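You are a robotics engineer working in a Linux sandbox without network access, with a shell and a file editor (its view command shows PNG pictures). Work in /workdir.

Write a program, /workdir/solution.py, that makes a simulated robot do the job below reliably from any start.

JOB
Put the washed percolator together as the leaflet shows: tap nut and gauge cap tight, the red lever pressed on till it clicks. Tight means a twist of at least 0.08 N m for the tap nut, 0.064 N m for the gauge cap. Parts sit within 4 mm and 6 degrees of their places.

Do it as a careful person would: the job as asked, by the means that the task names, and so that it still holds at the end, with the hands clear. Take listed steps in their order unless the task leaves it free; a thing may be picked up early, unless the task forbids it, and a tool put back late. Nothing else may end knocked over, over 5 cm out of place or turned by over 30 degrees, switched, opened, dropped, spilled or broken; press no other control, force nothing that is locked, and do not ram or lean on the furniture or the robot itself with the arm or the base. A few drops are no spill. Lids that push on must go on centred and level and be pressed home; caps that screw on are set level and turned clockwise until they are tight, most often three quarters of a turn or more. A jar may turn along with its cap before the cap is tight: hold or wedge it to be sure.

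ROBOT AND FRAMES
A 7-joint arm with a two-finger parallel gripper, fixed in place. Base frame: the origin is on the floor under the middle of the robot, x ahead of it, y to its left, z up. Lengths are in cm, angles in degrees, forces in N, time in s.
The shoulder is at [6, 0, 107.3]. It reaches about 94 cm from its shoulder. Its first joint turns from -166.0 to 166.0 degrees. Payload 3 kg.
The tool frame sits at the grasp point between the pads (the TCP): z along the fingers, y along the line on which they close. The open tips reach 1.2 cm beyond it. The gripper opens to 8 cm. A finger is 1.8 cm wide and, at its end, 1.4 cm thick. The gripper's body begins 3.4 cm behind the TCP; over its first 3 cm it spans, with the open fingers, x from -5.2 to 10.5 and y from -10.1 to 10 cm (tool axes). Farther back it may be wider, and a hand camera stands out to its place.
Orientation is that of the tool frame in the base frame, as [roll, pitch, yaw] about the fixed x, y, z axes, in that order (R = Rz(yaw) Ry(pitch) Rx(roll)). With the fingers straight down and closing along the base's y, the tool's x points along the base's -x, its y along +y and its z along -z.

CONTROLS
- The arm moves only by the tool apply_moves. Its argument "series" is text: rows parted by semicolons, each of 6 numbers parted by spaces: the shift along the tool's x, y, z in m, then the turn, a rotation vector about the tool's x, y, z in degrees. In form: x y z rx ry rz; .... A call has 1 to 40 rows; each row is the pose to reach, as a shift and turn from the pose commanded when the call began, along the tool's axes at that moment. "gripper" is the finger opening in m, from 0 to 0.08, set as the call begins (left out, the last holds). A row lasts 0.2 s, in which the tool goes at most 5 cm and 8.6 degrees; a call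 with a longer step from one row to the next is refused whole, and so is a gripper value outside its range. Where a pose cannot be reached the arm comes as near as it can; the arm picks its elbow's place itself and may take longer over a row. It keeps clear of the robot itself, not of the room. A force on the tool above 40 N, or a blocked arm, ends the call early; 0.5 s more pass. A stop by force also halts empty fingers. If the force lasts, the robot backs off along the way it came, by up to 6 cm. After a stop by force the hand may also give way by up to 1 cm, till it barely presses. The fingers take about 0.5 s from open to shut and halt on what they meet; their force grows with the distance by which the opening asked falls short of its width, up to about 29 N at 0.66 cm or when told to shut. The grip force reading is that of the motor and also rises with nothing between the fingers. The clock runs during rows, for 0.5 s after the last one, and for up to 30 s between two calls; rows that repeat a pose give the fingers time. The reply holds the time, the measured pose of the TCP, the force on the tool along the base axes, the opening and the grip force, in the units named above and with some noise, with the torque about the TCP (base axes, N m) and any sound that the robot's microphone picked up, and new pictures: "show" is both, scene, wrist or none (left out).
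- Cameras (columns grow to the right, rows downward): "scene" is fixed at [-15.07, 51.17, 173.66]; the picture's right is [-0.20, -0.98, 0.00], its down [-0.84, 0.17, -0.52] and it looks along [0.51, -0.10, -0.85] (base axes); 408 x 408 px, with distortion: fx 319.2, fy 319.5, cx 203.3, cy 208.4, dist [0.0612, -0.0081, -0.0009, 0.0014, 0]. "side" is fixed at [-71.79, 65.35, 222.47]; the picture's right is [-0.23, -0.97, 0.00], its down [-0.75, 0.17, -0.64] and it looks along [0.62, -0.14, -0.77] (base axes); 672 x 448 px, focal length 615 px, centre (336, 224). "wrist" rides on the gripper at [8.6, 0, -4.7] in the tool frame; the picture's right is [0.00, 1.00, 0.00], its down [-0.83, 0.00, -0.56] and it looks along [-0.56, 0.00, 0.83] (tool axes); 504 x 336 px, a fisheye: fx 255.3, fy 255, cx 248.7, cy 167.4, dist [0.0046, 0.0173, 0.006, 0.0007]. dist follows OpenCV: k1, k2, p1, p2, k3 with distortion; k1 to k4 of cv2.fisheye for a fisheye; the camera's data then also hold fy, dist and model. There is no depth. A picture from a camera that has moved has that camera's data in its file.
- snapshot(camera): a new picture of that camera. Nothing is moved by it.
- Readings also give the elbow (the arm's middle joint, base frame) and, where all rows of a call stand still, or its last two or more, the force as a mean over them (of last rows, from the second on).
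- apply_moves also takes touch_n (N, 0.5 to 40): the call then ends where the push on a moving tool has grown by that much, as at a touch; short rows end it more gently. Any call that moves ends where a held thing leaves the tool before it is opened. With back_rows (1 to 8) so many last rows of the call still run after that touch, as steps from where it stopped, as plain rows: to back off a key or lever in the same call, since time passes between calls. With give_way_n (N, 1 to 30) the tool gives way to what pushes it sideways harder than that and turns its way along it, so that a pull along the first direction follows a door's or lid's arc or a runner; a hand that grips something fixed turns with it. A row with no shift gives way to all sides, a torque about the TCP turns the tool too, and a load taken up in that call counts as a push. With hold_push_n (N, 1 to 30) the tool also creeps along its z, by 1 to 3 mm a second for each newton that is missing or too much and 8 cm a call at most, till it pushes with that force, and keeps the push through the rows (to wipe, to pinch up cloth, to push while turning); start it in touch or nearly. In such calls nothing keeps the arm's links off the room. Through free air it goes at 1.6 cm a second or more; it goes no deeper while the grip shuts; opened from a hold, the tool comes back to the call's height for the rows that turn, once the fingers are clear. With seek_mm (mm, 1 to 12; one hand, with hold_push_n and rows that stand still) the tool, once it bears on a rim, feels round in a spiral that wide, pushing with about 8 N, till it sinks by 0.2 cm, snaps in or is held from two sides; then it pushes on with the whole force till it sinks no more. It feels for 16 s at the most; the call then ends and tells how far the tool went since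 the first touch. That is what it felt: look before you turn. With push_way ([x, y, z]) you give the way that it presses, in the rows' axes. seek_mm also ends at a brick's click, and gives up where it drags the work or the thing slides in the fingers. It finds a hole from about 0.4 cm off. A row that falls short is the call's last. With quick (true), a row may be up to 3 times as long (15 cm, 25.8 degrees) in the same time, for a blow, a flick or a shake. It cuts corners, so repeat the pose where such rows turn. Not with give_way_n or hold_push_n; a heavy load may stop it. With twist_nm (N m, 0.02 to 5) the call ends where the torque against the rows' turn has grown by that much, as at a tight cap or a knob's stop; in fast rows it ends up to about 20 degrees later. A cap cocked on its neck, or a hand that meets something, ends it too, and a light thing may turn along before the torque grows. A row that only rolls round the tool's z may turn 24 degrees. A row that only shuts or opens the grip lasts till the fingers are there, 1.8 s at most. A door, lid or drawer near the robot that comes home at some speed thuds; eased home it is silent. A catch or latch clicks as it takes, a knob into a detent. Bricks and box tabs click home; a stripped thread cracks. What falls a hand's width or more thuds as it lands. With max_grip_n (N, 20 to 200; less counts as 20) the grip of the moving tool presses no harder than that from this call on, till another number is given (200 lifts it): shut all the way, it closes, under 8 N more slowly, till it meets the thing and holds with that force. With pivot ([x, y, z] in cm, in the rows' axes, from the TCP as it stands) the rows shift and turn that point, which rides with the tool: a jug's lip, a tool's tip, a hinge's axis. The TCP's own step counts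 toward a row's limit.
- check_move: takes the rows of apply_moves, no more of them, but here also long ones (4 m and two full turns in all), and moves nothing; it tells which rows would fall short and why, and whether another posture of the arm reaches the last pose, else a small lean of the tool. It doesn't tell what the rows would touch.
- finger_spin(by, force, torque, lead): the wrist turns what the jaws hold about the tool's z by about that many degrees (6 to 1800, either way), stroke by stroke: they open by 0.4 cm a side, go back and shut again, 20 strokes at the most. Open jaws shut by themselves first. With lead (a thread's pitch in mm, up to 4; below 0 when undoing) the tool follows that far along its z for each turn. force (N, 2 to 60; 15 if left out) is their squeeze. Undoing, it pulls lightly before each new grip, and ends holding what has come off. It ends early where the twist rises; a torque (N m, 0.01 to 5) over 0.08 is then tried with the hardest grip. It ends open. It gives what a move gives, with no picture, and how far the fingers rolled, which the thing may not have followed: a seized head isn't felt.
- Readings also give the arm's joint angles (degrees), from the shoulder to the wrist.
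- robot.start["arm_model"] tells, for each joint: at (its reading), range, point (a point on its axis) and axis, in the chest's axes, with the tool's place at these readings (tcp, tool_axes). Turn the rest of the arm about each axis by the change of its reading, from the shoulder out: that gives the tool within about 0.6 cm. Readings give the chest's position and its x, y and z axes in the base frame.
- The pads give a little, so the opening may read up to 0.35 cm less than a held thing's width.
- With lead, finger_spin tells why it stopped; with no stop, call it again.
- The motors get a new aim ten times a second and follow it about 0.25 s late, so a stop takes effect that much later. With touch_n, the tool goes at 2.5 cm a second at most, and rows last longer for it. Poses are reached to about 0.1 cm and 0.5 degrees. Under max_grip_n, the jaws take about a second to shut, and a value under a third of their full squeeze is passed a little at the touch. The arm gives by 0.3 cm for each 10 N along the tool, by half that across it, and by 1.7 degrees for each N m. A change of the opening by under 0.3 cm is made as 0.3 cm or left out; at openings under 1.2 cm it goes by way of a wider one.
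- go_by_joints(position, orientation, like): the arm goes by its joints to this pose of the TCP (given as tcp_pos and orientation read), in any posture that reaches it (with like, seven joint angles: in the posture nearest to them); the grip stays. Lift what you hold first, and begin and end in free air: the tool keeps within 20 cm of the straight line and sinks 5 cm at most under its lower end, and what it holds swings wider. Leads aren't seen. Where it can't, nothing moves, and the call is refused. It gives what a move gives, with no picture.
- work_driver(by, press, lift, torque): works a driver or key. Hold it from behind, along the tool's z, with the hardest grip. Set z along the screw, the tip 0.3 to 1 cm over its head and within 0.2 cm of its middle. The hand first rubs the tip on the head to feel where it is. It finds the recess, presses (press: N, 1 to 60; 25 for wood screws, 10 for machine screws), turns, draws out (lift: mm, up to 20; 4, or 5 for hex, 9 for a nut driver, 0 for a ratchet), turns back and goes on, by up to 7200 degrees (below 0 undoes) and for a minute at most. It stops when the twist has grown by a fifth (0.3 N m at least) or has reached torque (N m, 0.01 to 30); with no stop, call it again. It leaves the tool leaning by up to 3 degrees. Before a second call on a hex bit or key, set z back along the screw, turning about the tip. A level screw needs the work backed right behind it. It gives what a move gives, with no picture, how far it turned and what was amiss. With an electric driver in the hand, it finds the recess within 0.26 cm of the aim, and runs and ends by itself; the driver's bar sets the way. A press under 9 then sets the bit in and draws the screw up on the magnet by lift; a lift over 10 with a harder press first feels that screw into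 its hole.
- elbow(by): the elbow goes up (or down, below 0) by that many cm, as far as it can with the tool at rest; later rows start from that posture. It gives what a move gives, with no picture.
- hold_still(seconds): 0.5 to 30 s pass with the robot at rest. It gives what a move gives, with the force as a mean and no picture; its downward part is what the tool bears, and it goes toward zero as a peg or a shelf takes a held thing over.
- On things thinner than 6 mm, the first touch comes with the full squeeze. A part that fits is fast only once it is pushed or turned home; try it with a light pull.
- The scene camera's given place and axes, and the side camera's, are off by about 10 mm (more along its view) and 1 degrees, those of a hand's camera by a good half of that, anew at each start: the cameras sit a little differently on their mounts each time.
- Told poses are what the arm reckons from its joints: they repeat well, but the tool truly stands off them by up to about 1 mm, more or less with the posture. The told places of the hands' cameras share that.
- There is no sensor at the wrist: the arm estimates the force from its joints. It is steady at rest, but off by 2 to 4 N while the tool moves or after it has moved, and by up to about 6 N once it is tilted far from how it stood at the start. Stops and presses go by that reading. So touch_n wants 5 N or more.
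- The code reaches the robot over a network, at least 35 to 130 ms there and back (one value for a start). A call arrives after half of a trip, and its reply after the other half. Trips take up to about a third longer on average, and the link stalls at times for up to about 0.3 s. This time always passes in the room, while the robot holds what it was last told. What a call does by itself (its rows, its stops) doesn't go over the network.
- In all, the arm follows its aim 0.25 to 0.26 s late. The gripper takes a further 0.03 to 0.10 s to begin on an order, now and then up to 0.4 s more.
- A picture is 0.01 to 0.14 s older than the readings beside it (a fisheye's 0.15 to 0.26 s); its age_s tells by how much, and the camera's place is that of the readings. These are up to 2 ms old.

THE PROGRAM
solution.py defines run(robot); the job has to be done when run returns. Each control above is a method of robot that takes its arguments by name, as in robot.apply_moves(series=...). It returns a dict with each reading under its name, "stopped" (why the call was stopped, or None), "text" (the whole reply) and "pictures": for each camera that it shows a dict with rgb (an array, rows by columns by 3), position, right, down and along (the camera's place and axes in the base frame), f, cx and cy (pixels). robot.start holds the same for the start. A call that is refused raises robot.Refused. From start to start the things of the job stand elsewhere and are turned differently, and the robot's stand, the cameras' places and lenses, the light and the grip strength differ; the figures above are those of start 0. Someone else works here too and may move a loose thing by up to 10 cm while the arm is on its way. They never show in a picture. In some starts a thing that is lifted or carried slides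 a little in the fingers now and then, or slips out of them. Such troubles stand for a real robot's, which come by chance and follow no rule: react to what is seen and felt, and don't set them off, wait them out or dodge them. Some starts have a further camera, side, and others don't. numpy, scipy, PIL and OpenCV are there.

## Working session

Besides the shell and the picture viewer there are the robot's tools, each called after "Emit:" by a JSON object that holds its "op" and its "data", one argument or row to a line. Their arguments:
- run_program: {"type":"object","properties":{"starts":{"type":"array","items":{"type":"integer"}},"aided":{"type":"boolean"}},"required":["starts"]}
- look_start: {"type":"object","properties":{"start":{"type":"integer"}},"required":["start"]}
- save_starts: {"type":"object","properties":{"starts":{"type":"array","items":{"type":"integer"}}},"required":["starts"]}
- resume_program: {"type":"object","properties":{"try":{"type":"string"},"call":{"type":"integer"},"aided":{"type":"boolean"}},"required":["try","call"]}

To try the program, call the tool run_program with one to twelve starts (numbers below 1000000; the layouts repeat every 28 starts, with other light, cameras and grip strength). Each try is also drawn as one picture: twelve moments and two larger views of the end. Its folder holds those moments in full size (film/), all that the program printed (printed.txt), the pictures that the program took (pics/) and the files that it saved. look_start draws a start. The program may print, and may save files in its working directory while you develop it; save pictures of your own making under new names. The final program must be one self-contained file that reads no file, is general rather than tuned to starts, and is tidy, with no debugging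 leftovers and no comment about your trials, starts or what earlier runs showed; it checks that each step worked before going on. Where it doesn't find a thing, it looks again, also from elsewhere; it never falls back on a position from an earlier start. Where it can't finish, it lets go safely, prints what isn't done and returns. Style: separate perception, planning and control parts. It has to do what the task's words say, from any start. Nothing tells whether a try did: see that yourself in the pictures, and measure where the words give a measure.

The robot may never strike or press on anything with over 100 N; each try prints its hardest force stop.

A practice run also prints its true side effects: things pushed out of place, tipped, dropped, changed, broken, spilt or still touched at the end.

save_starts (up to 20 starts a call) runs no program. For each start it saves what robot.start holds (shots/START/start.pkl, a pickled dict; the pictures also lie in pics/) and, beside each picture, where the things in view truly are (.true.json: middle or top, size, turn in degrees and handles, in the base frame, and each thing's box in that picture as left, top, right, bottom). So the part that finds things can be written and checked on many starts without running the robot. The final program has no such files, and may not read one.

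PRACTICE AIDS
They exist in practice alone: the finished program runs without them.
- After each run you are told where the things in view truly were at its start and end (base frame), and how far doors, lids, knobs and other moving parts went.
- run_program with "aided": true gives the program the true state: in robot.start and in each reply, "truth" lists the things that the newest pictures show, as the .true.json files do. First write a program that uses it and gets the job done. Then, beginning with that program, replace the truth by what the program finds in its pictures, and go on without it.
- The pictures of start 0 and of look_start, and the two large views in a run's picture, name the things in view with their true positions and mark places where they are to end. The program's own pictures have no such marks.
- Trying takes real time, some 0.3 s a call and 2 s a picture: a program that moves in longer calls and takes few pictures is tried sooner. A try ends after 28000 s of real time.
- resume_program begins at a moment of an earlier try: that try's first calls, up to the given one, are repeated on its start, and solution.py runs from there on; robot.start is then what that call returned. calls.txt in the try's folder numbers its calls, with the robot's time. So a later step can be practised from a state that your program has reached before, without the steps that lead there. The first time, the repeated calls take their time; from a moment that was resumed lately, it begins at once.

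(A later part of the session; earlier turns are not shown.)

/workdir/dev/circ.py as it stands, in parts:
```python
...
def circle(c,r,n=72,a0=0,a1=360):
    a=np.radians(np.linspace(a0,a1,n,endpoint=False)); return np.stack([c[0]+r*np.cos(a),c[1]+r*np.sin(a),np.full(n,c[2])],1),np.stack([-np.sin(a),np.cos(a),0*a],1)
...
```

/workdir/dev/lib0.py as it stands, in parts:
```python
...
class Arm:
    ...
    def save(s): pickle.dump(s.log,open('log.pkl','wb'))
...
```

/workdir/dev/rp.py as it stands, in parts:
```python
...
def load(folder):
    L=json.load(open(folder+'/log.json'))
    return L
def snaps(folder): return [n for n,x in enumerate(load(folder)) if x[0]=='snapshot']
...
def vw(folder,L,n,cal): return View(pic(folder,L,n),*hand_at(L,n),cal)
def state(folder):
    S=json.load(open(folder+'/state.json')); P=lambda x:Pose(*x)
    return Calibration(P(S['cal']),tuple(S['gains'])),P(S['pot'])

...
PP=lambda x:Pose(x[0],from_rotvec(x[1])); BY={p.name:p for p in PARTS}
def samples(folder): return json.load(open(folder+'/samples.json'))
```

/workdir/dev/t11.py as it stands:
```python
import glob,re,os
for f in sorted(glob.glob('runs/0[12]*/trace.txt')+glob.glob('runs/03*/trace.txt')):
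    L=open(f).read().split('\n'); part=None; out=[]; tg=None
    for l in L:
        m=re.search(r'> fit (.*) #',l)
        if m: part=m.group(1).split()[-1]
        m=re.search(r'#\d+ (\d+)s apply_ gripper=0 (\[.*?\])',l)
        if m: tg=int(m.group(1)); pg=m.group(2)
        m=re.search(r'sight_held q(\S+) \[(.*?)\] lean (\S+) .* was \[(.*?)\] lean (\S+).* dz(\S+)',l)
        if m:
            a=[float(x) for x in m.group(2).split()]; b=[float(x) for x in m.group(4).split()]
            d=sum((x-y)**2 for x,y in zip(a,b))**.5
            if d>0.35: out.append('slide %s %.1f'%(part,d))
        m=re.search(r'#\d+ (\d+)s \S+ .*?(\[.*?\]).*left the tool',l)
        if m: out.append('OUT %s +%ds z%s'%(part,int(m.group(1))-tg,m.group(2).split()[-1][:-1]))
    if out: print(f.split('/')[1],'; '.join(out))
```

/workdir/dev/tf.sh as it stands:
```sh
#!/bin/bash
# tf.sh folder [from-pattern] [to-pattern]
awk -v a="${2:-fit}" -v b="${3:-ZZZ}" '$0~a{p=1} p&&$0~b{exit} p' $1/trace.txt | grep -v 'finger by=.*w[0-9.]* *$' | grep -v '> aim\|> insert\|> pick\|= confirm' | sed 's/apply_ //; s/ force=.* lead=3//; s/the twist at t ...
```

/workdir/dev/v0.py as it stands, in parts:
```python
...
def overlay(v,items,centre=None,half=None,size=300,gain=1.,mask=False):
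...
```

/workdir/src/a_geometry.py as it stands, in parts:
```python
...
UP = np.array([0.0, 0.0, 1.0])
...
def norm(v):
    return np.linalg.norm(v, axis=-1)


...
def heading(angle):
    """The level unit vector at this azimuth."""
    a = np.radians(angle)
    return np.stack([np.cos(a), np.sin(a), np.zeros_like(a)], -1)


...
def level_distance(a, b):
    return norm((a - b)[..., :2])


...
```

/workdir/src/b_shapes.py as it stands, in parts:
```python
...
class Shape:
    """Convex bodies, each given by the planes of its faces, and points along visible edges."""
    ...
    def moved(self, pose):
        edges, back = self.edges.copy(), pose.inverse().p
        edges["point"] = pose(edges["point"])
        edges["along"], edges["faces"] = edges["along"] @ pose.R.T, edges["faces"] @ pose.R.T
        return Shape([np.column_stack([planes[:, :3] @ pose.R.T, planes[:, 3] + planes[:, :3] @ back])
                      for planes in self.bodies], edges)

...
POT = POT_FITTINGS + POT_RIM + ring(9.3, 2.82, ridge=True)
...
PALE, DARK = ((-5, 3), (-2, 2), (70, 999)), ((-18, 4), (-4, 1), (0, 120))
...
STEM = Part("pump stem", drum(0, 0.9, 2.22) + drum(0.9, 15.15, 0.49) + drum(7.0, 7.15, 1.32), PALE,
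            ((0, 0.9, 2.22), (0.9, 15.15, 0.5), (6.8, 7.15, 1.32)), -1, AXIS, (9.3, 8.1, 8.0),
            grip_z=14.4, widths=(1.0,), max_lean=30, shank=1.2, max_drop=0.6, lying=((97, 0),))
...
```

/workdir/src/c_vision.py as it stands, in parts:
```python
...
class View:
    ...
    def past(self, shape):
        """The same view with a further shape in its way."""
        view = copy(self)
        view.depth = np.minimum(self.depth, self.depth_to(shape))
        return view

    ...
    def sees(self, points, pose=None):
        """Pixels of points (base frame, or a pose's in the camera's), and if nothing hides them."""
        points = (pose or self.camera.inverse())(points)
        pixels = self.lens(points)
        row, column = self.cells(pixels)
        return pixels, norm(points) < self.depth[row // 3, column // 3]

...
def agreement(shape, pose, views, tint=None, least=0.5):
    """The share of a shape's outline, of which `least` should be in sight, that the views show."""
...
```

Emit:
{"op": "run_program", "data": {
  "starts": [58,60,62,64,66,70,71,72,75,76,78,80],
  "aided": true
}}

```text
start 58: the program ran to its end; ended at 1086 s after 416 calls; force stops 0; side effects: none; picture: runs/038_start58/film.png
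truly, at the start (base frame, cm): percolator middle [49.6, 39.4, 86.3], turned -44.0 degrees; tap plunger middle [14.3, 51.5, 76.4], turned 42.0 degrees; sight tube middle [61.7, 14.3, 83.1], turned -41.0 degrees; pump stem middle [87.5, 19.8, 82.4], turned -68.0 degrees; filter basket middle [75.6, 25.9, 77.3], turned -41.0 degrees; spreader plate middle [73.7, 7.3, 75.8], turned -41.0 degrees; percolator lid middle [32.7, 64.6, 77.4], turned -45.0 degrees; tap nut middle [18.8, 55.9, 75.7], turned -45.0 degrees; tap lever middle [13.2, 59.7, 75.8], turned 94.0 degrees; gauge cap middle [29.3, 45.3, 76.3], turned -94.0 degrees
truly, at the end (base frame, cm): percolator middle [49.5, 39.2, 86.3], turned -44.0 degrees; tap plunger middle [40.3, 29.8, 85.8], turned 72.0 degrees; sight tube middle [52.8, 28.9, 91.9], turned 20.0 degrees; pump stem middle [52.4, 42.3, 89.6], turned -111.0 degrees; filter basket middle [52.5, 42.3, 91.7], turned 20.0 degrees; spreader plate middle [52.4, 42.3, 95.2], turned 20.0 degrees; percolator lid middle [52.4, 42.4, 100.4], turned -72.0 degrees; tap nut middle [40.4, 29.8, 86.1], turned 41.0 degrees; tap lever middle [40.3, 29.8, 89.4], turned 137.0 degrees; gauge cap middle [52.8, 28.9, 99.2], turned -120.0 degrees
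tap lever: a part slipped out of the fingers
The percolator is put together.

start 60: the program ran to its end; ended at 2139 s after 610 calls; force stops 0; side effects: none; picture: runs/038_start60/film.png
truly, at the start (base frame, cm): percolator middle [44.5, 41.0, 86.3], turned -45.0 degrees; tap plunger middle [11.3, 48.0, 76.5], turned 149.0 degrees; sight tube middle [56.3, 15.2, 83.1], turned -35.0 degrees; pump stem middle [79.6, 22.6, 82.4], turned 67.0 degrees; filter basket middle [68.9, 28.1, 77.3], turned -35.0 degrees; spreader plate middle [69.0, 9.4, 75.8], turned -35.0 degrees; percolator lid middle [25.7, 64.6, 77.4], turned -45.0 degrees; tap nut middle [8.9, 58.1, 75.7], turned -42.0 degrees; tap lever middle [3.7, 63.7, 75.7], turned 135.0 degrees; gauge cap middle [19.1, 49.2, 76.3], turned 128.0 degrees; blue parts tray middle [22.3, 61.2, 74.5], turned -45.0 degrees
truly, at the end (base frame, cm): percolator middle [44.4, 40.9, 86.3], turned -45.0 degrees; tap plunger middle [35.1, 31.5, 85.8], turned -165.0 degrees; sight tube middle [47.5, 30.4, 91.9], turned -9.0 degrees; pump stem middle [61.9, 49.1, 75.4], turned -174.0 degrees; filter basket middle [68.9, 28.1, 77.3], turned -35.0 degrees; spreader plate middle [69.0, 9.4, 75.8], turned -35.0 degrees; percolator lid middle [25.7, 64.6, 77.4], turned -45.0 degrees; tap nut middle [35.1, 31.6, 86.1], turned 43.0 degrees; tap lever middle [35.1, 31.5, 89.4], turned 136.0 degrees; gauge cap middle [47.5, 30.4, 99.2], turned 95.0 degrees; blue parts tray middle [22.3, 61.2, 74.5], turned -45.0 degrees
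tap lever: a part slipped out of the fingers
tap lever: a part slipped out of the fingers
pump stem: a part slipped out of the fingers
pump stem: the pump stem was not found
pump stem: the pump stem was not found
pump stem: the pump stem was not found
pump stem: the pump stem was not found
pump stem: the pump stem was not found
pump stem: the pump stem was not found
Stopped: the pump stem could not be fitted. Not done: pump stem, filter basket, spreader plate, percolator lid

start 62: the program ran to its end; ended at 993 s after 413 calls; force stops 0; side effects: none; picture: runs/038_start62/film.png
truly, at the start (base frame, cm): percolator middle [40.7, 37.3, 86.3], turned -43.0 degrees; tap plunger middle [2.7, 56.0, 77.2], turned -37.0 degrees; sight tube middle [48.1, 14.1, 83.1], turned -45.0 degrees; pump stem middle [68.4, 37.7, 81.6], turned -116.0 degrees; filter basket middle [62.8, 24.6, 77.3], turned -45.0 degrees; spreader plate middle [59.5, 6.2, 75.8], turned -45.0 degrees; percolator lid middle [20.4, 62.6, 77.4], turned -37.0 degrees; tap nut middle [5.9, 50.6, 75.7], turned -108.0 degrees; tap lever middle [13.3, 45.5, 75.8], turned 106.0 degrees; gauge cap middle [13.0, 36.5, 75.5], turned 138.0 degrees; blue parts tray middle [17.5, 58.8, 74.5], turned -37.0 degrees
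truly, at the end (base frame, cm): percolator middle [40.6, 37.0, 86.3], turned -43.0 degrees; tap plunger middle [31.7, 27.3, 85.8], turned -22.0 degrees; sight tube middle [44.2, 26.8, 91.9], turned -27.0 degrees; pump stem middle [43.5, 40.2, 89.6], turned -68.0 degrees; filter basket middle [43.6, 40.2, 91.7], turned -87.0 degrees; spreader plate middle [43.5, 40.1, 95.2], turned 3.0 degrees; percolator lid middle [43.5, 40.3, 100.4], turned -65.0 degrees; tap nut middle [31.8, 27.3, 86.1], turned -21.0 degrees; tap lever middle [31.7, 27.3, 89.4], turned -42.0 degrees; gauge cap middle [44.2, 26.7, 99.2], turned 121.0 degrees
The percolator is put together.

start 64: the program ran to its end; ended at 1041 s after 382 calls; force stops 0; side effects: none; picture: runs/038_start64/film.png
truly, at the start (base frame, cm): percolator middle [48.7, 31.2, 86.3], turned -44.0 degrees; tap plunger middle [15.1, 58.5, 77.2], turned 74.0 degrees; sight tube middle [59.0, 9.1, 83.1], turned -47.0 degrees; pump stem middle [89.9, 24.4, 81.6], turned 8.0 degrees; filter basket middle [74.0, 19.1, 77.3], turned -47.0 degrees; spreader plate middle [70.2, 0.8, 75.8], turned -47.0 degrees; percolator lid middle [32.0, 58.0, 77.4], turned -53.0 degrees; tap nut middle [15.7, 49.2, 75.7], turned 11.0 degrees; tap lever middle [12.4, 54.4, 75.7], turned -9.0 degrees; gauge cap middle [24.9, 40.7, 76.3], turned -53.0 degrees; blue parts tray middle [28.1, 55.1, 74.5], turned -53.0 degrees
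truly, at the end (base frame, cm): percolator middle [48.6, 31.1, 86.3], turned -44.0 degrees; tap plunger middle [39.4, 21.7, 85.8], turned 91.0 degrees; sight tube middle [51.8, 20.7, 91.9], turned -29.0 degrees; pump stem middle [51.7, 34.1, 89.6], turned -7.0 degrees; filter basket middle [51.8, 34.1, 91.7], turned -17.0 degrees; spreader plate middle [51.7, 34.1, 95.2], turned 0.0 degrees; percolator lid middle [51.5, 34.2, 100.4], turned -68.0 degrees; tap nut middle [39.4, 21.7, 86.1], turned 94.0 degrees; tap lever middle [39.4, 21.7, 89.4], turned -44.0 degrees; gauge cap middle [51.8, 20.7, 99.2], turned -81.0 degrees
filter basket: a part slipped out of the fingers
The percolator is put together.

start 66: the program ran to its end; ended at 880 s after 357 calls; force stops 0; side effects: none; picture: runs/038_start66/film.png
truly, at the start (base frame, cm): percolator middle [51.6, 48.0, 86.3], turned -45.0 degrees; tap plunger middle [25.2, 48.0, 76.4], turned 159.0 degrees; sight tube middle [62.5, 24.2, 83.1], turned -38.0 degrees; pump stem middle [90.7, 29.1, 82.4], turned -123.0 degrees; filter basket middle [75.8, 36.5, 77.3], turned -38.0 degrees; spreader plate middle [74.9, 17.8, 75.8], turned -38.0 degrees; percolator lid middle [33.0, 72.5, 77.4], turned -44.0 degrees; tap nut middle [14.2, 67.7, 75.7], turned -3.0 degrees; tap lever middle [23.9, 61.9, 75.8], turned 174.0 degrees; gauge cap middle [28.8, 54.3, 76.3], turned -44.0 degrees
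truly, at the end (base frame, cm): percolator middle [51.5, 47.9, 86.3], turned -46.0 degrees; tap plunger middle [42.1, 38.7, 85.8], turned -157.0 degrees; sight tube middle [54.4, 37.5, 91.9], turned 6.0 degrees; pump stem middle [54.6, 51.0, 89.6], turned -124.0 degrees; filter basket middle [54.5, 50.9, 91.7], turned 1.0 degrees; percolator lid middle [54.4, 51.0, 100.4], turned 31.0 degrees; tap nut middle [42.1, 38.7, 86.1], turned 82.0 degrees; tap lever middle [42.1, 38.7, 89.4], turned -45.0 degrees; gauge cap middle [54.5, 37.5, 99.2], turned 32.0 degrees
spreader plate: a part slipped out of the fingers
The percolator is put together.

start 70: the program ran to its end; ended at 984 s after 380 calls; force stops 0; side effects: none; picture: runs/038_start70/film.png
truly, at the start (base frame, cm): percolator middle [59.9, -2.4, 86.3], turned -90.0 degrees; tap plunger middle [43.9, 40.7, 77.3], turned -106.0 degrees; sight tube middle [52.0, -27.2, 83.1], turned -87.0 degrees; pump stem middle [72.0, -44.0, 82.4], turned 98.0 degrees; filter basket middle [69.9, -29.3, 77.3], turned -87.0 degrees; spreader plate middle [55.2, -40.8, 75.8], turned -87.0 degrees; percolator lid middle [63.1, 30.5, 77.4], turned -84.0 degrees; tap nut middle [48.6, 30.9, 75.7], turned 21.0 degrees; tap lever middle [47.5, 25.7, 77.1], turned -84.0 degrees; gauge cap middle [47.9, 18.1, 76.3], turned 157.0 degrees; teal parts tray middle [62.4, -35.2, 75.9], turned -87.0 degrees
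truly, at the end (base frame, cm): percolator middle [59.8, -2.5, 86.3], turned -90.0 degrees; tap plunger middle [46.6, -2.5, 85.8], turned 7.0 degrees; sight tube middle [54.7, -12.0, 91.9], turned -57.0 degrees; pump stem middle [64.1, -2.5, 89.6], turned -171.0 degrees; filter basket middle [64.1, -2.5, 91.7], turned 33.0 degrees; spreader plate middle [64.1, -2.4, 95.2], turned -11.0 degrees; percolator lid middle [64.2, -2.3, 100.4], turned -24.0 degrees; tap nut middle [46.7, -2.5, 86.1], turned -43.0 degrees; tap lever middle [46.6, -2.5, 89.4], turned -89.0 degrees; gauge cap middle [54.6, -12.0, 99.2], turned 124.0 degrees
tap plunger: a part slipped out of the fingers
tap plunger: there is no free way to the place
The percolator is put together.

start 71: the program ran to its end; ended at 946 s after 373 calls; force stops 0; side effects: none; picture: runs/038_start71/film.png
truly, at the start (base frame, cm): percolator middle [54.7, 44.6, 86.3], turned -43.0 degrees; tap plunger middle [17.1, 66.0, 77.2], turned 151.0 degrees; sight tube middle [67.6, 20.4, 83.1], turned -42.0 degrees; pump stem middle [91.3, 21.5, 82.4], turned -18.0 degrees; filter basket middle [81.8, 31.5, 77.3], turned -42.0 degrees; spreader plate middle [79.5, 13.0, 75.8], turned -42.0 degrees; percolator lid middle [34.4, 67.5, 77.4], turned -43.0 degrees; tap nut middle [22.0, 57.9, 75.7], turned 41.0 degrees; tap lever middle [25.3, 52.0, 75.8], turned -108.0 degrees; gauge cap middle [33.1, 48.9, 76.3], turned -81.0 degrees; blue parts tray middle [31.2, 63.9, 74.5], turned -43.0 degrees
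truly, at the end (base frame, cm): percolator middle [54.7, 44.5, 86.3], turned -43.0 degrees; tap plunger middle [45.7, 34.8, 85.8], turned -175.0 degrees; sight tube middle [58.2, 34.2, 91.9], turned -10.0 degrees; pump stem middle [57.6, 47.6, 89.6], turned -31.0 degrees; filter basket middle [57.6, 47.6, 91.7], turned 23.0 degrees; spreader plate middle [57.6, 47.6, 95.2], turned 20.0 degrees; percolator lid middle [57.6, 47.7, 100.4], turned 35.0 degrees; tap nut middle [45.8, 34.8, 86.1], turned 82.0 degrees; tap lever middle [45.7, 34.8, 89.4], turned -43.0 degrees; gauge cap middle [58.2, 34.2, 99.2], turned -3.0 degrees
The percolator is put together.

start 72: the program ran to its end; ended at 1208 s after 484 calls; force stops 0; side effects: none; picture: runs/038_start72/film.png
truly, at the start (base frame, cm): percolator middle [51.6, 33.9, 86.3], turned -45.0 degrees; tap plunger middle [7.6, 53.2, 76.4], turned -178.0 degrees; sight tube middle [58.7, 10.6, 83.1], turned -45.0 degrees; pump stem middle [85.6, 42.1, 81.6], turned 99.0 degrees; filter basket middle [73.4, 21.1, 77.3], turned -45.0 degrees; spreader plate middle [70.1, 2.7, 75.8], turned -45.0 degrees; percolator lid middle [32.7, 57.5, 77.4], turned -45.0 degrees; tap nut middle [15.3, 52.1, 75.7], turned -28.0 degrees; tap lever middle [25.0, 46.7, 75.8], turned 57.0 degrees; gauge cap middle [26.9, 37.2, 76.3], turned -146.0 degrees; blue parts tray middle [29.3, 54.1, 74.5], turned -45.0 degrees
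truly, at the end (base frame, cm): percolator middle [51.5, 33.8, 86.3], turned -45.0 degrees; tap plunger middle [42.2, 24.5, 85.8], turned -148.0 degrees; sight tube middle [54.6, 23.5, 91.9], turned 15.0 degrees; pump stem middle [54.6, 37.0, 89.6], turned -18.0 degrees; filter basket middle [54.6, 37.0, 91.7], turned -1.0 degrees; spreader plate middle [54.6, 37.0, 95.2], turned 15.0 degrees; percolator lid middle [54.5, 36.8, 100.4], turned 32.0 degrees; tap nut middle [42.2, 24.5, 86.1], turned 55.0 degrees; tap lever middle [42.2, 24.5, 89.4], turned -46.0 degrees; gauge cap middle [54.6, 23.4, 99.2], turned -172.0 degrees
tap lever: a part slipped out of the fingers
pump stem: a part slipped out of the fingers
filter basket: a part slipped out of the fingers
percolator lid: a part slipped out of the fingers
The percolator is put together.

start 75: the program ran to its end; ended at 1171 s after 439 calls; force stops 0; side effects: none; picture: runs/038_start75/film.png
truly, at the start (base frame, cm): percolator middle [70.4, -7.5, 86.3], turned -90.0 degrees; tap plunger middle [55.2, 41.1, 75.0], turned -20.0 degrees; sight tube middle [62.8, -30.9, 83.1], turned -98.0 degrees; pump stem middle [83.6, -48.8, 82.4], turned -118.0 degrees; filter basket middle [80.0, -36.4, 77.3], turned -98.0 degrees; spreader plate middle [63.3, -44.8, 75.8], turned -98.0 degrees; percolator lid middle [75.3, 26.1, 77.5], turned 67.0 degrees; tap nut middle [55.8, 28.6, 75.7], turned 7.0 degrees; tap lever middle [50.5, 13.6, 74.9], turned -153.0 degrees; gauge cap middle [58.5, 22.0, 76.3], turned 44.0 degrees
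truly, at the end (base frame, cm): percolator middle [70.3, -7.6, 86.3], turned -90.0 degrees; tap plunger middle [57.2, -7.6, 85.8], turned -42.0 degrees; sight tube middle [65.1, -17.1, 91.9], turned -67.0 degrees; pump stem middle [74.6, -7.5, 89.6], turned -79.0 degrees; filter basket middle [74.7, -7.5, 91.7], turned -53.0 degrees; spreader plate middle [74.6, -7.4, 95.2], turned -47.0 degrees; percolator lid middle [74.6, -7.4, 100.4], turned 39.0 degrees; tap nut middle [57.2, -7.6, 86.1], turned 107.0 degrees; tap lever middle [57.2, -7.6, 89.4], turned 90.0 degrees; gauge cap middle [65.1, -17.1, 99.2], turned 16.0 degrees
pump stem: a part slipped out of the fingers
The percolator is put together.

start 76: the program ran to its end; ended at 893 s after 366 calls; force stops 0; side effects: none; picture: runs/038_start76/film.png
truly, at the start (base frame, cm): percolator middle [48.0, 30.4, 86.3], turned -45.0 degrees; tap plunger middle [9.8, 42.7, 77.2], turned 151.0 degrees; sight tube middle [59.8, 10.3, 83.1], turned -43.0 degrees; pump stem middle [82.8, 13.1, 82.4], turned 107.0 degrees; filter basket middle [74.0, 21.4, 77.3], turned -43.0 degrees; spreader plate middle [71.5, 2.9, 75.8], turned -43.0 degrees; percolator lid middle [24.9, 54.5, 77.4], turned 147.0 degrees; tap nut middle [11.3, 45.9, 75.7], turned -40.0 degrees; tap lever middle [15.0, 38.4, 76.0], turned 50.0 degrees; gauge cap middle [21.5, 37.2, 76.3], turned -40.0 degrees; teal parts tray middle [72.8, 11.9, 75.9], turned -43.0 degrees
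truly, at the end (base frame, cm): percolator middle [48.0, 30.3, 86.3], turned -45.0 degrees; tap plunger middle [38.6, 21.0, 85.8], turned 165.0 degrees; sight tube middle [51.0, 19.8, 91.9], turned -43.0 degrees; pump stem middle [51.0, 33.3, 89.6], turned -178.0 degrees; filter basket middle [51.0, 33.2, 91.7], turned 1.0 degrees; spreader plate middle [50.9, 33.3, 95.2], turned 1.0 degrees; percolator lid middle [50.9, 33.3, 100.4], turned 131.0 degrees; tap nut middle [38.6, 21.0, 86.1], turned 45.0 degrees; tap lever middle [38.6, 21.0, 89.4], turned 135.0 degrees; gauge cap middle [51.0, 19.8, 99.2], turned -39.0 degrees
tap lever: it slid to the finger tips
The percolator is put together.

start 78: the program ran to its end; ended at 1666 s after 652 calls; force stops 0; side effects: none; picture: runs/038_start78/film.png
truly, at the start (base frame, cm): percolator middle [37.7, 41.1, 86.3], turned -42.0 degrees; tap plunger middle [3.1, 59.3, 77.2], turned -7.0 degrees; sight tube middle [45.3, 16.7, 83.1], turned -45.0 degrees; pump stem middle [74.4, 36.3, 81.6], turned -97.0 degrees; filter basket middle [62.4, 25.6, 77.3], turned 48.0 degrees; spreader plate middle [56.7, 8.8, 75.8], turned -45.0 degrees; percolator lid middle [18.4, 64.7, 77.4], turned -45.0 degrees; tap nut middle [7.9, 54.6, 75.7], turned 115.0 degrees; tap lever middle [-4.0, 53.6, 74.9], turned -177.0 degrees; gauge cap middle [16.2, 46.5, 76.3], turned -136.0 degrees; teal parts tray middle [58.4, 17.8, 75.9], turned -45.0 degrees
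truly, at the end (base frame, cm): percolator middle [37.6, 40.9, 86.3], turned -42.0 degrees; tap plunger middle [28.8, 31.2, 85.8], turned 11.0 degrees; sight tube middle [41.2, 30.7, 91.9], turned -28.0 degrees; pump stem middle [40.5, 44.1, 89.6], turned -32.0 degrees; filter basket middle [40.5, 44.1, 91.7], turned 51.0 degrees; spreader plate middle [40.4, 44.1, 95.2], turned 19.0 degrees; percolator lid middle [40.4, 44.2, 100.4], turned -76.0 degrees; tap nut middle [28.8, 31.2, 86.1], turned 144.0 degrees; tap lever middle [28.8, 31.2, 89.4], turned 138.0 degrees; gauge cap middle [41.2, 30.7, 99.2], turned -146.0 degrees
tap lever: the tap lever was not found
tap lever: the tap lever was not found
tap lever: the tap lever was not found
tap lever: a part slipped out of the fingers
tap lever: a part slipped out of the fingers
percolator lid: a part slipped out of the fingers
The percolator is put together.

start 80: the program ran to its end; ended at 953 s after 312 calls; force stops 0; side effects: none; picture: runs/038_start80/film.png
truly, at the start (base frame, cm): percolator middle [41.0, 44.5, 86.3], turned -45.0 degrees; tap plunger middle [0.1, 67.0, 77.2], turned -47.0 degrees; sight tube middle [52.5, 16.7, 83.1], turned -35.0 degrees; pump stem middle [78.6, 23.5, 82.4], turned -35.0 degrees; filter basket middle [65.1, 29.6, 77.3], turned -35.0 degrees; spreader plate middle [65.1, 10.9, 75.8], turned -35.0 degrees; percolator lid middle [18.6, 70.8, 77.4], turned -47.0 degrees; tap nut middle [4.4, 62.5, 75.7], turned -47.0 degrees; tap lever middle [9.1, 57.4, 77.1], turned -47.0 degrees; gauge cap middle [13.4, 55.6, 76.3], turned -73.0 degrees; teal parts tray middle [65.2, 20.0, 75.9], turned -35.0 degrees
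truly, at the end (base frame, cm): percolator middle [40.9, 44.4, 86.3], turned -46.0 degrees; tap plunger middle [31.4, 35.2, 85.8], turned -34.0 degrees; sight tube middle [43.8, 34.0, 91.9], turned -12.0 degrees; pump stem middle [56.6, 48.3, 75.4], turned 26.0 degrees; filter basket middle [65.1, 29.6, 77.3], turned -35.0 degrees; spreader plate middle [65.1, 10.9, 75.8], turned -35.0 degrees; percolator lid middle [18.6, 70.8, 77.4], turned -47.0 degrees; tap nut middle [31.5, 35.2, 86.1], turned 21.0 degrees; tap lever middle [31.4, 35.2, 89.4], turned -45.0 degrees; gauge cap middle [43.8, 34.0, 99.2], turned -103.0 degrees; blue parts tray middle [15.1, 67.5, 74.5], turned -47.0 degrees
sight tube: a part slipped out of the fingers
pump stem: a part slipped out of the fingers
pump stem: there is no way to take it
pump stem: there is no way to take it
pump stem: there is no way to take it
pump stem: there is no way to take it
pump stem: there is no way to take it
pump stem: there is no way to take it
Stopped: the pump stem could not be fitted. Not done: pump stem, filter basket, spreader plate, percolator lid
```

```bash
cd /workdir; python3 dev/t11.py | grep 038; for s in 60 80; do echo == $s; dev/tf.sh runs/038_start$s 'fit pump' | head -34; done
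```

```text
038_start58 OUT lever +5s z23.81
038_start60 OUT lever +1s z6.47; OUT lever +7s z6.19; slide lever 0.7; OUT stem +8s z39.61
038_start64 OUT basket +1s z10.27
038_start66 OUT plate +2s z7.68
038_start70 OUT plunger +2s z10.06
038_start72 OUT lever +5s z6.36; OUT stem +11s z26.79; OUT basket +2s z10.56; OUT lid +3s z15.32
038_start75 OUT stem +1s z18.71
038_start76 slide lever 1.5
038_start78 OUT lever +2s z9.52; OUT lever +2s z9.41; OUT lid +4s z20.64
038_start80 OUT tube +1s z21.45; OUT stem +7s z39.87
== 60
> fit pump stem #277
= search pump stem 2v q0.75 [-7.48 37.85 0.80] t0.1 y135 truth [-7.5 37.8] z0.8 t0
= plan_transfer 0.3 [-7.46 37.85 14.00] t179.9 y159 1.1 [0.00 0.00 21.30] t180.0 y-133
#282 841s g=0.022 [-6.81 35.13 21.19] F [1 -3 0] w2.25 
#288 852s t=8 [-7.58 37.81 13.95] F [2 -0 0] w2.25 
#289 853s g=0 [-7.58 37.81 13.95] F [2 -0 0] w0.94 
= sight_held q0.73 [-0.12 -0.01 13.15] lean 0.1 side 0.2 was [-0.15 0.00 13.16] lean 0.2 side 0.0 dz0.03 t0/0
#292 861s [-3.24 13.47 39.61] F [0 1 1] w0.00 stopped in row 17: the held thing left the tool; the commanded pose is heard: thud
!! aim a part slipped out of the fingers
!! attempt a part slipped out of the fingers
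> recover  #292
= search pump stem 2v q0.45 [-7.70 10.89 2.07] t96.5 y-145 truth [-13.8 6.6] z-2.4 t97
= search pump stem 2v q0.44 [-7.59 10.90 2.42] t96.0 y-145 truth [-13.8 6.6] z-2.4 t97
= search pump stem 2v q0.23 [26.77 6.37 3.74] t96.9 y20 truth [-13.8 6.6] z-2.4 t97
= search pump stem 2v q0.42 [-13.68 -18.07 1.24] t89.3 y-96 truth [-13.8 6.6] z-2.4 t97
= search pump stem 3v q0.44 [-7.62 10.87 2.23] t96.3 y-145 truth [-13.8 6.6] z-2.4 t97
= search pump stem 3v q0.40 [-3.69 28.02 3.29] t103.9 y-178 truth [-13.8 6.6] z-2.4 t97
= search pump stem 3v q0.24 [30.65 10.20 0.86] t1.4 y135 truth [-13.8 6.6] z-2.4 t97
= search pump stem 3v q0.45 [-13.85 -18.23 1.14] t89.7 y-96 truth [-13.8 6.6] z-2.4 t97
= search pump stem 2v q0.26 [-13.18 -18.17 2.35] t98.3 y-101 truth [-13.8 6.6] z-2.4 t97
!! attempt the pump stem was not found
> recover  #337
= search pump stem 2v q0.46 [-7.75 10.87 2.26] t96.6 y-145 truth [-13.8 6.6] z-2.4 t97
= search pump stem 2v q0.47 [-7.63 10.90 2.13] t96.4 y-145 truth [-13.8 6.6] z-2.4 t97
= search pump stem 2v q0.49 [-7.78 11.00 2.21] t98.5 y-144 truth [-13.8 6.6] z-2.4 t97
= search pump stem 2v q0.41 [-7.69 10.97 2.18] t97.9 y-145 truth [-13.8 6.6] z-2.4 t97
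= search pump stem 2v q0.28 [27.13 3.60 1.92] t96.3 y0 truth [-13.8 6.6] z-2.4 t97
= search pump stem 2v q0.42 [-13.59 -18.13 1.25] t89.2 y-96 truth [-13.8 6.6] z-2.4 t97
= search pump stem 3v q0.47 [-7.62 10.87 2.35] t96.5 y-145 truth [-13.8 6.6] z-2.4 t97
= search pump stem 2v q0.45 [-7.68 10.87 2.47] t99.4 y-145 truth [-13.8 6.6] z-2.4 t97
#378 1194s go_by_ [-7.96 20.36 29.15] F [2 -0 1] w0.00 
= search pump stem 3v q0.41 [-3.98 25.24 2.34] t96.2 y153 truth [-13.8 6.6] z-2.4 t97
= search pump stem 3v q0.24 [28.03 15.10 2.64] t98.7 y-92 truth [-13.8 6.6] z-2.4 t97
= search pump stem 3v q0.44 [-14.00 -18.10 0.93] t89.1 y-95 truth [-13.8 6.6] z-2.4 t97
== 80
> fit pump stem #236
= search pump stem 2v q0.75 [-7.64 41.47 0.78] t0.1 y135 truth [-7.7 41.4] z0.8 t0
= plan_transfer 0.3 [-7.65 41.45 13.98] t179.9 y55 1.1 [0.00 -0.00 21.30] t180.0 y161
#241 755s g=0.022 [-6.68 38.46 21.35] F [-0 0 0] w2.20 
#246 764s t=8 [-7.66 41.42 14.01] F [0 1 3] w2.20 
#247 765s g=0 [-7.66 41.42 14.01] F [0 1 3] w0.93 
= sight_held q0.72 [0.05 0.00 13.17] lean -0.4 side 0.1 was [0.02 0.00 13.22] lean -0.2 side 0.0 dz-0.00 t0/0
#250 772s [-3.69 13.64 39.87] F [-0 0 0] w0.00 stopped in row 18: the held thing left the tool; the commanded pose is heard: thud
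!! aim a part slipped out of the fingers
!! attempt a part slipped out of the fingers
> recover  #250
= search pump stem 2v q0.47 [-6.08 14.89 2.14] t94.3 y-117 truth [-9.6 8.3] z-2.6 t97
= search pump stem 2v q0.56 [-6.03 14.99 2.37] t98.2 y-118 truth [-9.6 8.3] z-2.6 t97
= plan_transfer none
> rearrange pump stem #259
= tray_spots 8
= plan_transfer none
= plan_transfer none
!! rearrange there is no way to take it
!! attempt there is no way to take it
> recover  #263
= search pump stem 2v q0.55 [-6.04 14.94 2.35] t98.0 y-118 truth [-9.6 8.3] z-2.6 t97
= plan_transfer none
> rearrange pump stem #268
= tray_spots 8
= plan_transfer none
= plan_transfer none
!! rearrange there is no way to take it
!! attempt there is no way to take it
> recover  #272
= search pump stem 2v q0.56 [-6.02 14.94 2.36] t98.2 y-118 truth [-9.6 8.3] z-2.6 t97
= plan_transfer none
> rearrange pump stem #277
= tray_spots 8
```

View /workdir/runs/038_start80/film.png

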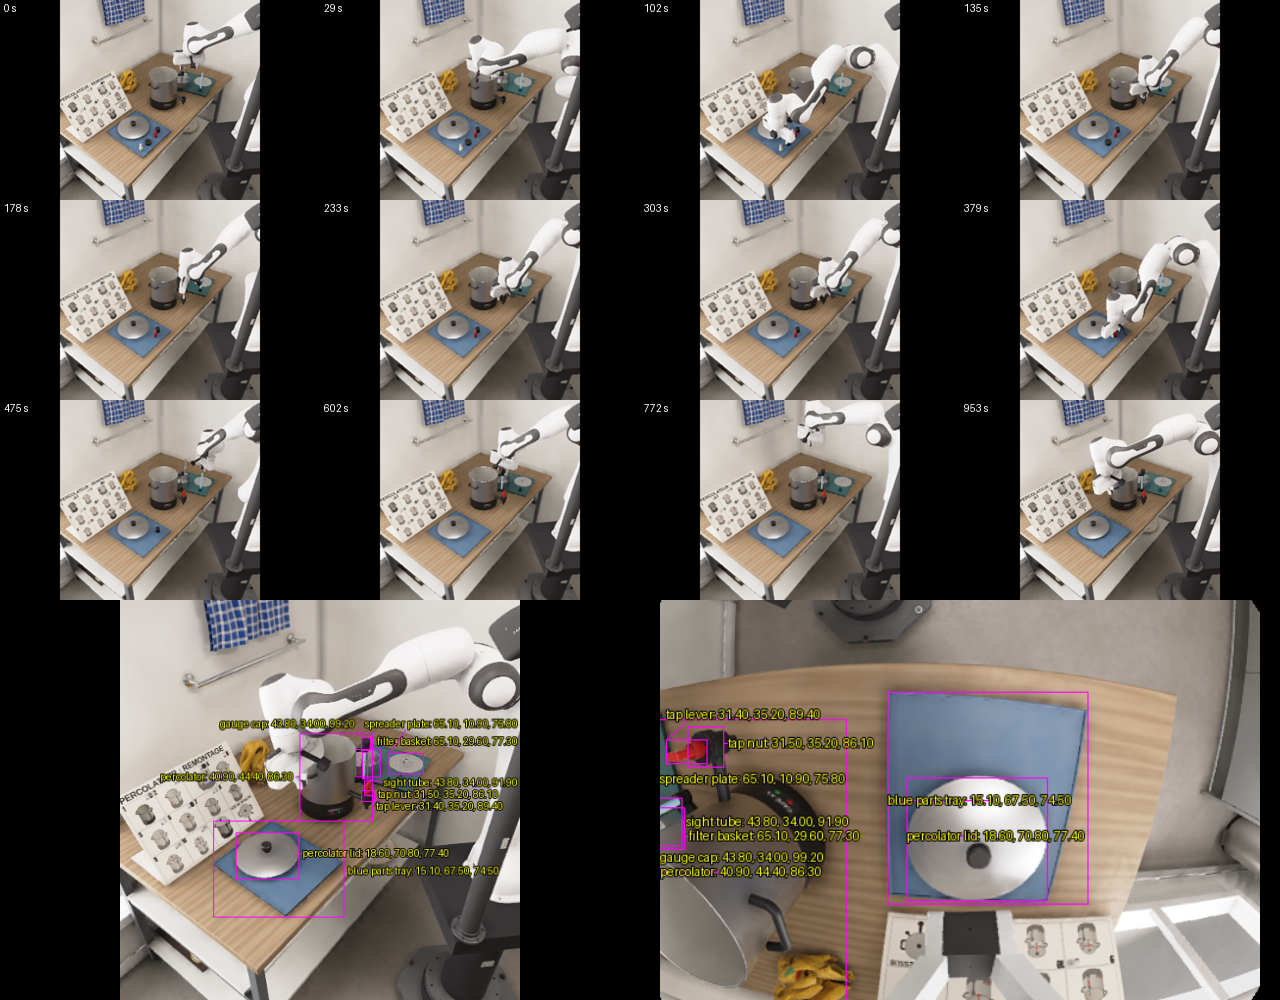

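```bash
cd /workdir; sed -n 60,80p dev/rp.py; cat > dev/t12.py <<'EOF'
exec(open('/workdir/dev/rp.py').read())
ims=[]
for f,lo in (('runs/038_start60',292),('runs/038_start80',250)):
    L=load(f); cal,_=state(f); row=[]
    S=[s for s in samples(f) if s['kind']=='search' and s['ns'][0]>lo and s['part']=='pump stem']
    for s in S[:2]:
        P=PP(s['pose'])
        for n in s['ns'][:2]:
            v=vw(f,L,n,cal); print(f,n,s['q'],agreement(STEM.shape,P,[v],STEM.tint),agreement(STEM.shape,P,[v],None),norm(v.camera.p-P(STEM.middle)))
            row.append(overlay(v,[],P(STEM.middle),12,320))
    ims.append(np.hstack(row))
Image.fromarray(np.vstack(ims)).save('view/a.png')
EOF
timeout 500 python3 dev/t12.py
```

```text
                if s['kind']=='search_seat' and p not in sc.fitted: sc.fitted.append(p)
    return job
PP=lambda x:Pose(x[0],from_rotvec(x[1])); BY={p.name:p for p in PARTS}
def samples(folder): return json.load(open(folder+'/samples.json'))
runs/038_start60 295 0.446 0.35060817246433057 0.6172680275854743 44.616943848486606
runs/038_start60 297 0.446 0.5327709762101079 0.6771203713892415 35.64059493155091
runs/038_start60 299 0.445 0.4673671999616898 0.6695903689950066 55.22184568751239
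runs/038_start60 301 0.445 0.2985205096891731 0.5303968467274051 40.03018290009572
runs/038_start80 253 0.474 0.38119816843441573 0.5213874657742619 39.36111191395387
runs/038_start80 255 0.474 0.47243232262046786 0.5802564909787403 33.82534303954383
runs/038_start80 257 0.559 0.5852046690508722 0.6127333519578056 27.220896825223935
runs/038_start80 259 0.559 0.5382717069296088 0.6242025831634476 27.687951090054074
```

View /workdir/view/a.png

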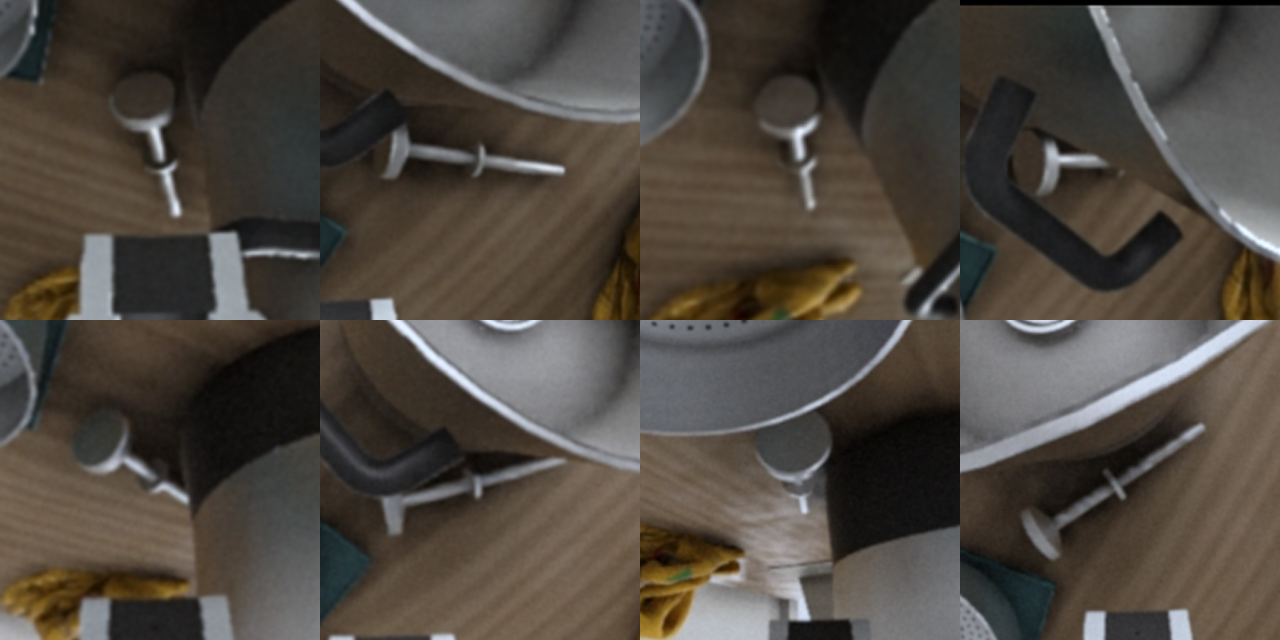

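```bash
cd /workdir; cat > dev/t13.py <<'EOF'
exec(open('/workdir/dev/rp.py').read())
DISC=Shape(STEM.shape.bodies,STEM.shape.edges[STEM.shape.edges['point'][:,2]<0.95])
T2=((-5,9),(-2,3),(55,999)); T3=((-5,13),(-2,3),(45,999))
for f in ('runs/038_start60','runs/038_start80','runs/025_start33','runs/032_start1','runs/032_start13','runs/032_start9'):
    L=load(f); cal,_=state(f); seen=set(); k=0
    for s in samples(f):
        if s['kind']=='search' and s['part']=='pump stem' and s['q']>0.33 and s['truth'][0]:
            P=PP(s['pose']); pot=PP(s['pot']); ok=level_distance(P(STEM.middle),np.array(s['truth'][0]))<1.2
            key=(ok,round(s['q'],2))
            if key in seen or k>11: continue
            seen.add(key); k+=1
            vs=[vw(f,L,n,cal).past(POT.moved(pot)) for n in s['ns']]
            print(f[5:],'TRUE ' if ok else 'false','t%3.0f'%P.tilt,len(vs),'d%.0f'%np.mean([norm(v.camera.p-P.p) for v in vs]),np.array([agreement(STEM.shape,P,vs,t) for t in (PALE,T2,T3,None)]),np.array([agreement(DISC,P,vs,t) for t in (PALE,T3,None)]))
    v=vw(f,L,snaps(f)[-1],cal)
EOF
timeout 550 python3 dev/t13.py
```

```text
038_start60 TRUE  t  1 2 d44 [0.72 0.73 0.74 0.77] [0.65 0.67 0.7 ]
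038_start60 TRUE  t  0 2 d28 [0.74 0.79 0.79 0.81] [0.72 0.75 0.78]
038_start60 TRUE  t 97 2 d36 [0.45 0.56 0.61 0.65] [0.34 0.56 0.62]
038_start60 false t 89 2 d46 [0.42 0.44 0.47 0.48] [0.33 0.44 0.46]
038_start60 TRUE  t 96 3 d35 [0.44 0.57 0.62 0.64] [0.39 0.67 0.7 ]
038_start60 false t104 3 d38 [0.4  0.42 0.43 0.45] [0.57 0.57 0.57]
038_start60 false t 90 3 d45 [0.45 0.46 0.49 0.5 ] [0.23 0.29 0.3 ]
038_start60 TRUE  t 97 2 d36 [0.46 0.57 0.63 0.66] [0.37 0.6  0.64]
038_start60 TRUE  t 96 2 d30 [0.47 0.55 0.61 0.63] [0.27 0.45 0.5 ]
038_start60 TRUE  t 98 2 d43 [0.5  0.66 0.71 0.71] [0.43 0.67 0.67]
038_start60 TRUE  t 98 2 d32 [0.41 0.47 0.53 0.54] [0.25 0.39 0.4 ]
038_start60 false t 89 2 d46 [0.41 0.43 0.46 0.47] [0.31 0.39 0.41]
038_start80 TRUE  t  0 2 d45 [0.73 0.74 0.74 0.77] [0.73 0.74 0.79]
038_start80 TRUE  t  0 2 d28 [0.75 0.77 0.77 0.79] [0.72 0.73 0.78]
038_start80 TRUE  t 94 2 d33 [0.47 0.54 0.57 0.59] [0.42 0.55 0.56]
038_start80 TRUE  t 98 2 d24 [0.56 0.61 0.61 0.62] [0.52 0.61 0.62]
038_start80 TRUE  t 98 2 d24 [0.56 0.6  0.62 0.64] [0.55 0.63 0.63]
038_start80 TRUE  t 98 2 d24 [0.57 0.62 0.64 0.65] [0.55 0.65 0.65]
038_start80 TRUE  t 98 2 d24 [0.59 0.63 0.64 0.66] [0.55 0.62 0.62]
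025_start33 TRUE  t  1 2 d51 [0.7  0.79 0.82 0.82] [0.71 0.82 0.84]
025_start33 TRUE  t  0 2 d27 [0.67 0.73 0.75 0.75] [0.69 0.76 0.77]
025_start33 TRUE  t 96 2 d35 [0.54 0.68 0.71 0.71] [0.4  0.63 0.63]
025_start33 TRUE  t 97 2 d17 [0.52 0.61 0.64 0.64] [0.36 0.53 0.54]
025_start33 TRUE  t 96 2 d50 [0.5  0.7  0.73 0.73] [0.34 0.72 0.72]
025_start33 TRUE  t 97 2 d16 [0.54 0.65 0.7  0.7 ] [0.43 0.66 0.67]
025_start33 TRUE  t 97 3 d34 [0.56 0.66 0.68 0.68] [0.46 0.64 0.64]
025_start33 TRUE  t 96 3 d46 [0.61 0.74 0.77 0.77] [0.51 0.75 0.75]
025_start33 TRUE  t 96 2 d50 [0.48 0.64 0.7  0.7 ] [0.31 0.71 0.72]
032_start1 TRUE  t  1 2 d50 [0.71 0.81 0.82 0.82] [0.72 0.83 0.83]
032_start1 TRUE  t  0 2 d27 [0.61 0.67 0.68 0.68] [0.63 0.71 0.71]
032_start1 false t 98 2 d33 [0.42 0.43 0.43 0.43] [0.57 0.57 0.57]
032_start1 TRUE  t 97 2 d47 [0.43 0.57 0.6  0.6 ] [0.33 0.58 0.58]
032_start1 false t 93 2 d45 [0.38 0.44 0.47 0.47] [0.21 0.35 0.36]
032_start1 false t 99 3 d31 [0.33 0.35 0.35 0.37] [0.52 0.52 0.53]
032_start1 TRUE  t 97 3 d45 [0.58 0.69 0.73 0.73] [0.42 0.67 0.67]
032_start1 TRUE  t 97 2 d22 [0.55 0.64 0.69 0.7 ] [0.44 0.66 0.66]
032_start1 TRUE  t 97 2 d22 [0.56 0.66 0.7  0.7 ] [0.45 0.67 0.67]
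032_start13 TRUE  t  0 2 d45 [0.72 0.74 0.74 0.78] [0.71 0.72 0.79]
032_start13 TRUE  t  0 2 d27 [0.7  0.71 0.71 0.75] [0.67 0.68 0.77]
032_start13 false t 92 2 d32 [0.41 0.44 0.46 0.46] [0.56 0.57 0.57]
032_start13 false t 96 2 d39 [0.38 0.4  0.42 0.44] [0.55 0.55 0.55]
032_start13 false t 98 3 d39 [0.37 0.37 0.38 0.38] [0.51 0.51 0.51]
032_start13 false t100 2 d38 [0.39 0.4  0.41 0.42] [0.56 0.56 0.56]
032_start13 false t100 3 d33 [0.33 0.34 0.34 0.35] [0.52 0.53 0.55]
032_start13 false t 97 3 d38 [0.4  0.41 0.41 0.41] [0.56 0.56 0.57]
032_start9 TRUE  t  0 2 d43 [0.77 0.79 0.79 0.83] [0.76 0.76 0.83]
032_start9 TRUE  t  0 2 d28 [0.78 0.81 0.81 0.85] [0.76 0.76 0.83]
032_start9 false t 98 2 d40 [0.45 0.47 0.48 0.5 ] [0.59 0.59 0.59]
032_start9 false t 96 3 d39 [0.43 0.44 0.45 0.47] [0.6 0.6 0.6]
```

```bash
cd /workdir; cat > dev/t14.py <<'EOF'
exec(open('/workdir/dev/rp.py').read())
f='runs/038_start80'; L=load(f); cal,_=state(f)
S=[s for s in samples(f) if s['kind']=='search' and s['ns'][0]>250 and s['part']=='pump stem']; pot=PP(S[0]['pot'])
row=[]
for n in (253,257):
    v=vw(f,L,n,cal); im=cv2.resize(np.clip(255*(v.rgb/255)**.6,0,255).astype(np.uint8),None,fx=2.5,fy=2.5,interpolation=cv2.INTER_CUBIC)
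    pts=[pot(r*heading(np.arange(0,360,6))+z*UP) for r,z in ((10.1,0),(11,0),(10.1,7),(10.1,24.6))]
    for P,c in zip(pts,((0,255,0),(255,0,0),(0,255,255),(255,255,0))):
        for u in v.sees(P)[0]: cv2.circle(im,(int(u[0]*2.5+.75),int(u[1]*2.5+.75)),1,c,-1)
    row.append(im[:,300:1100])
Image.fromarray(np.hstack(row)).save('view/a.png')
EOF
timeout 550 python3 dev/t14.py
```

```text
(no output)
```

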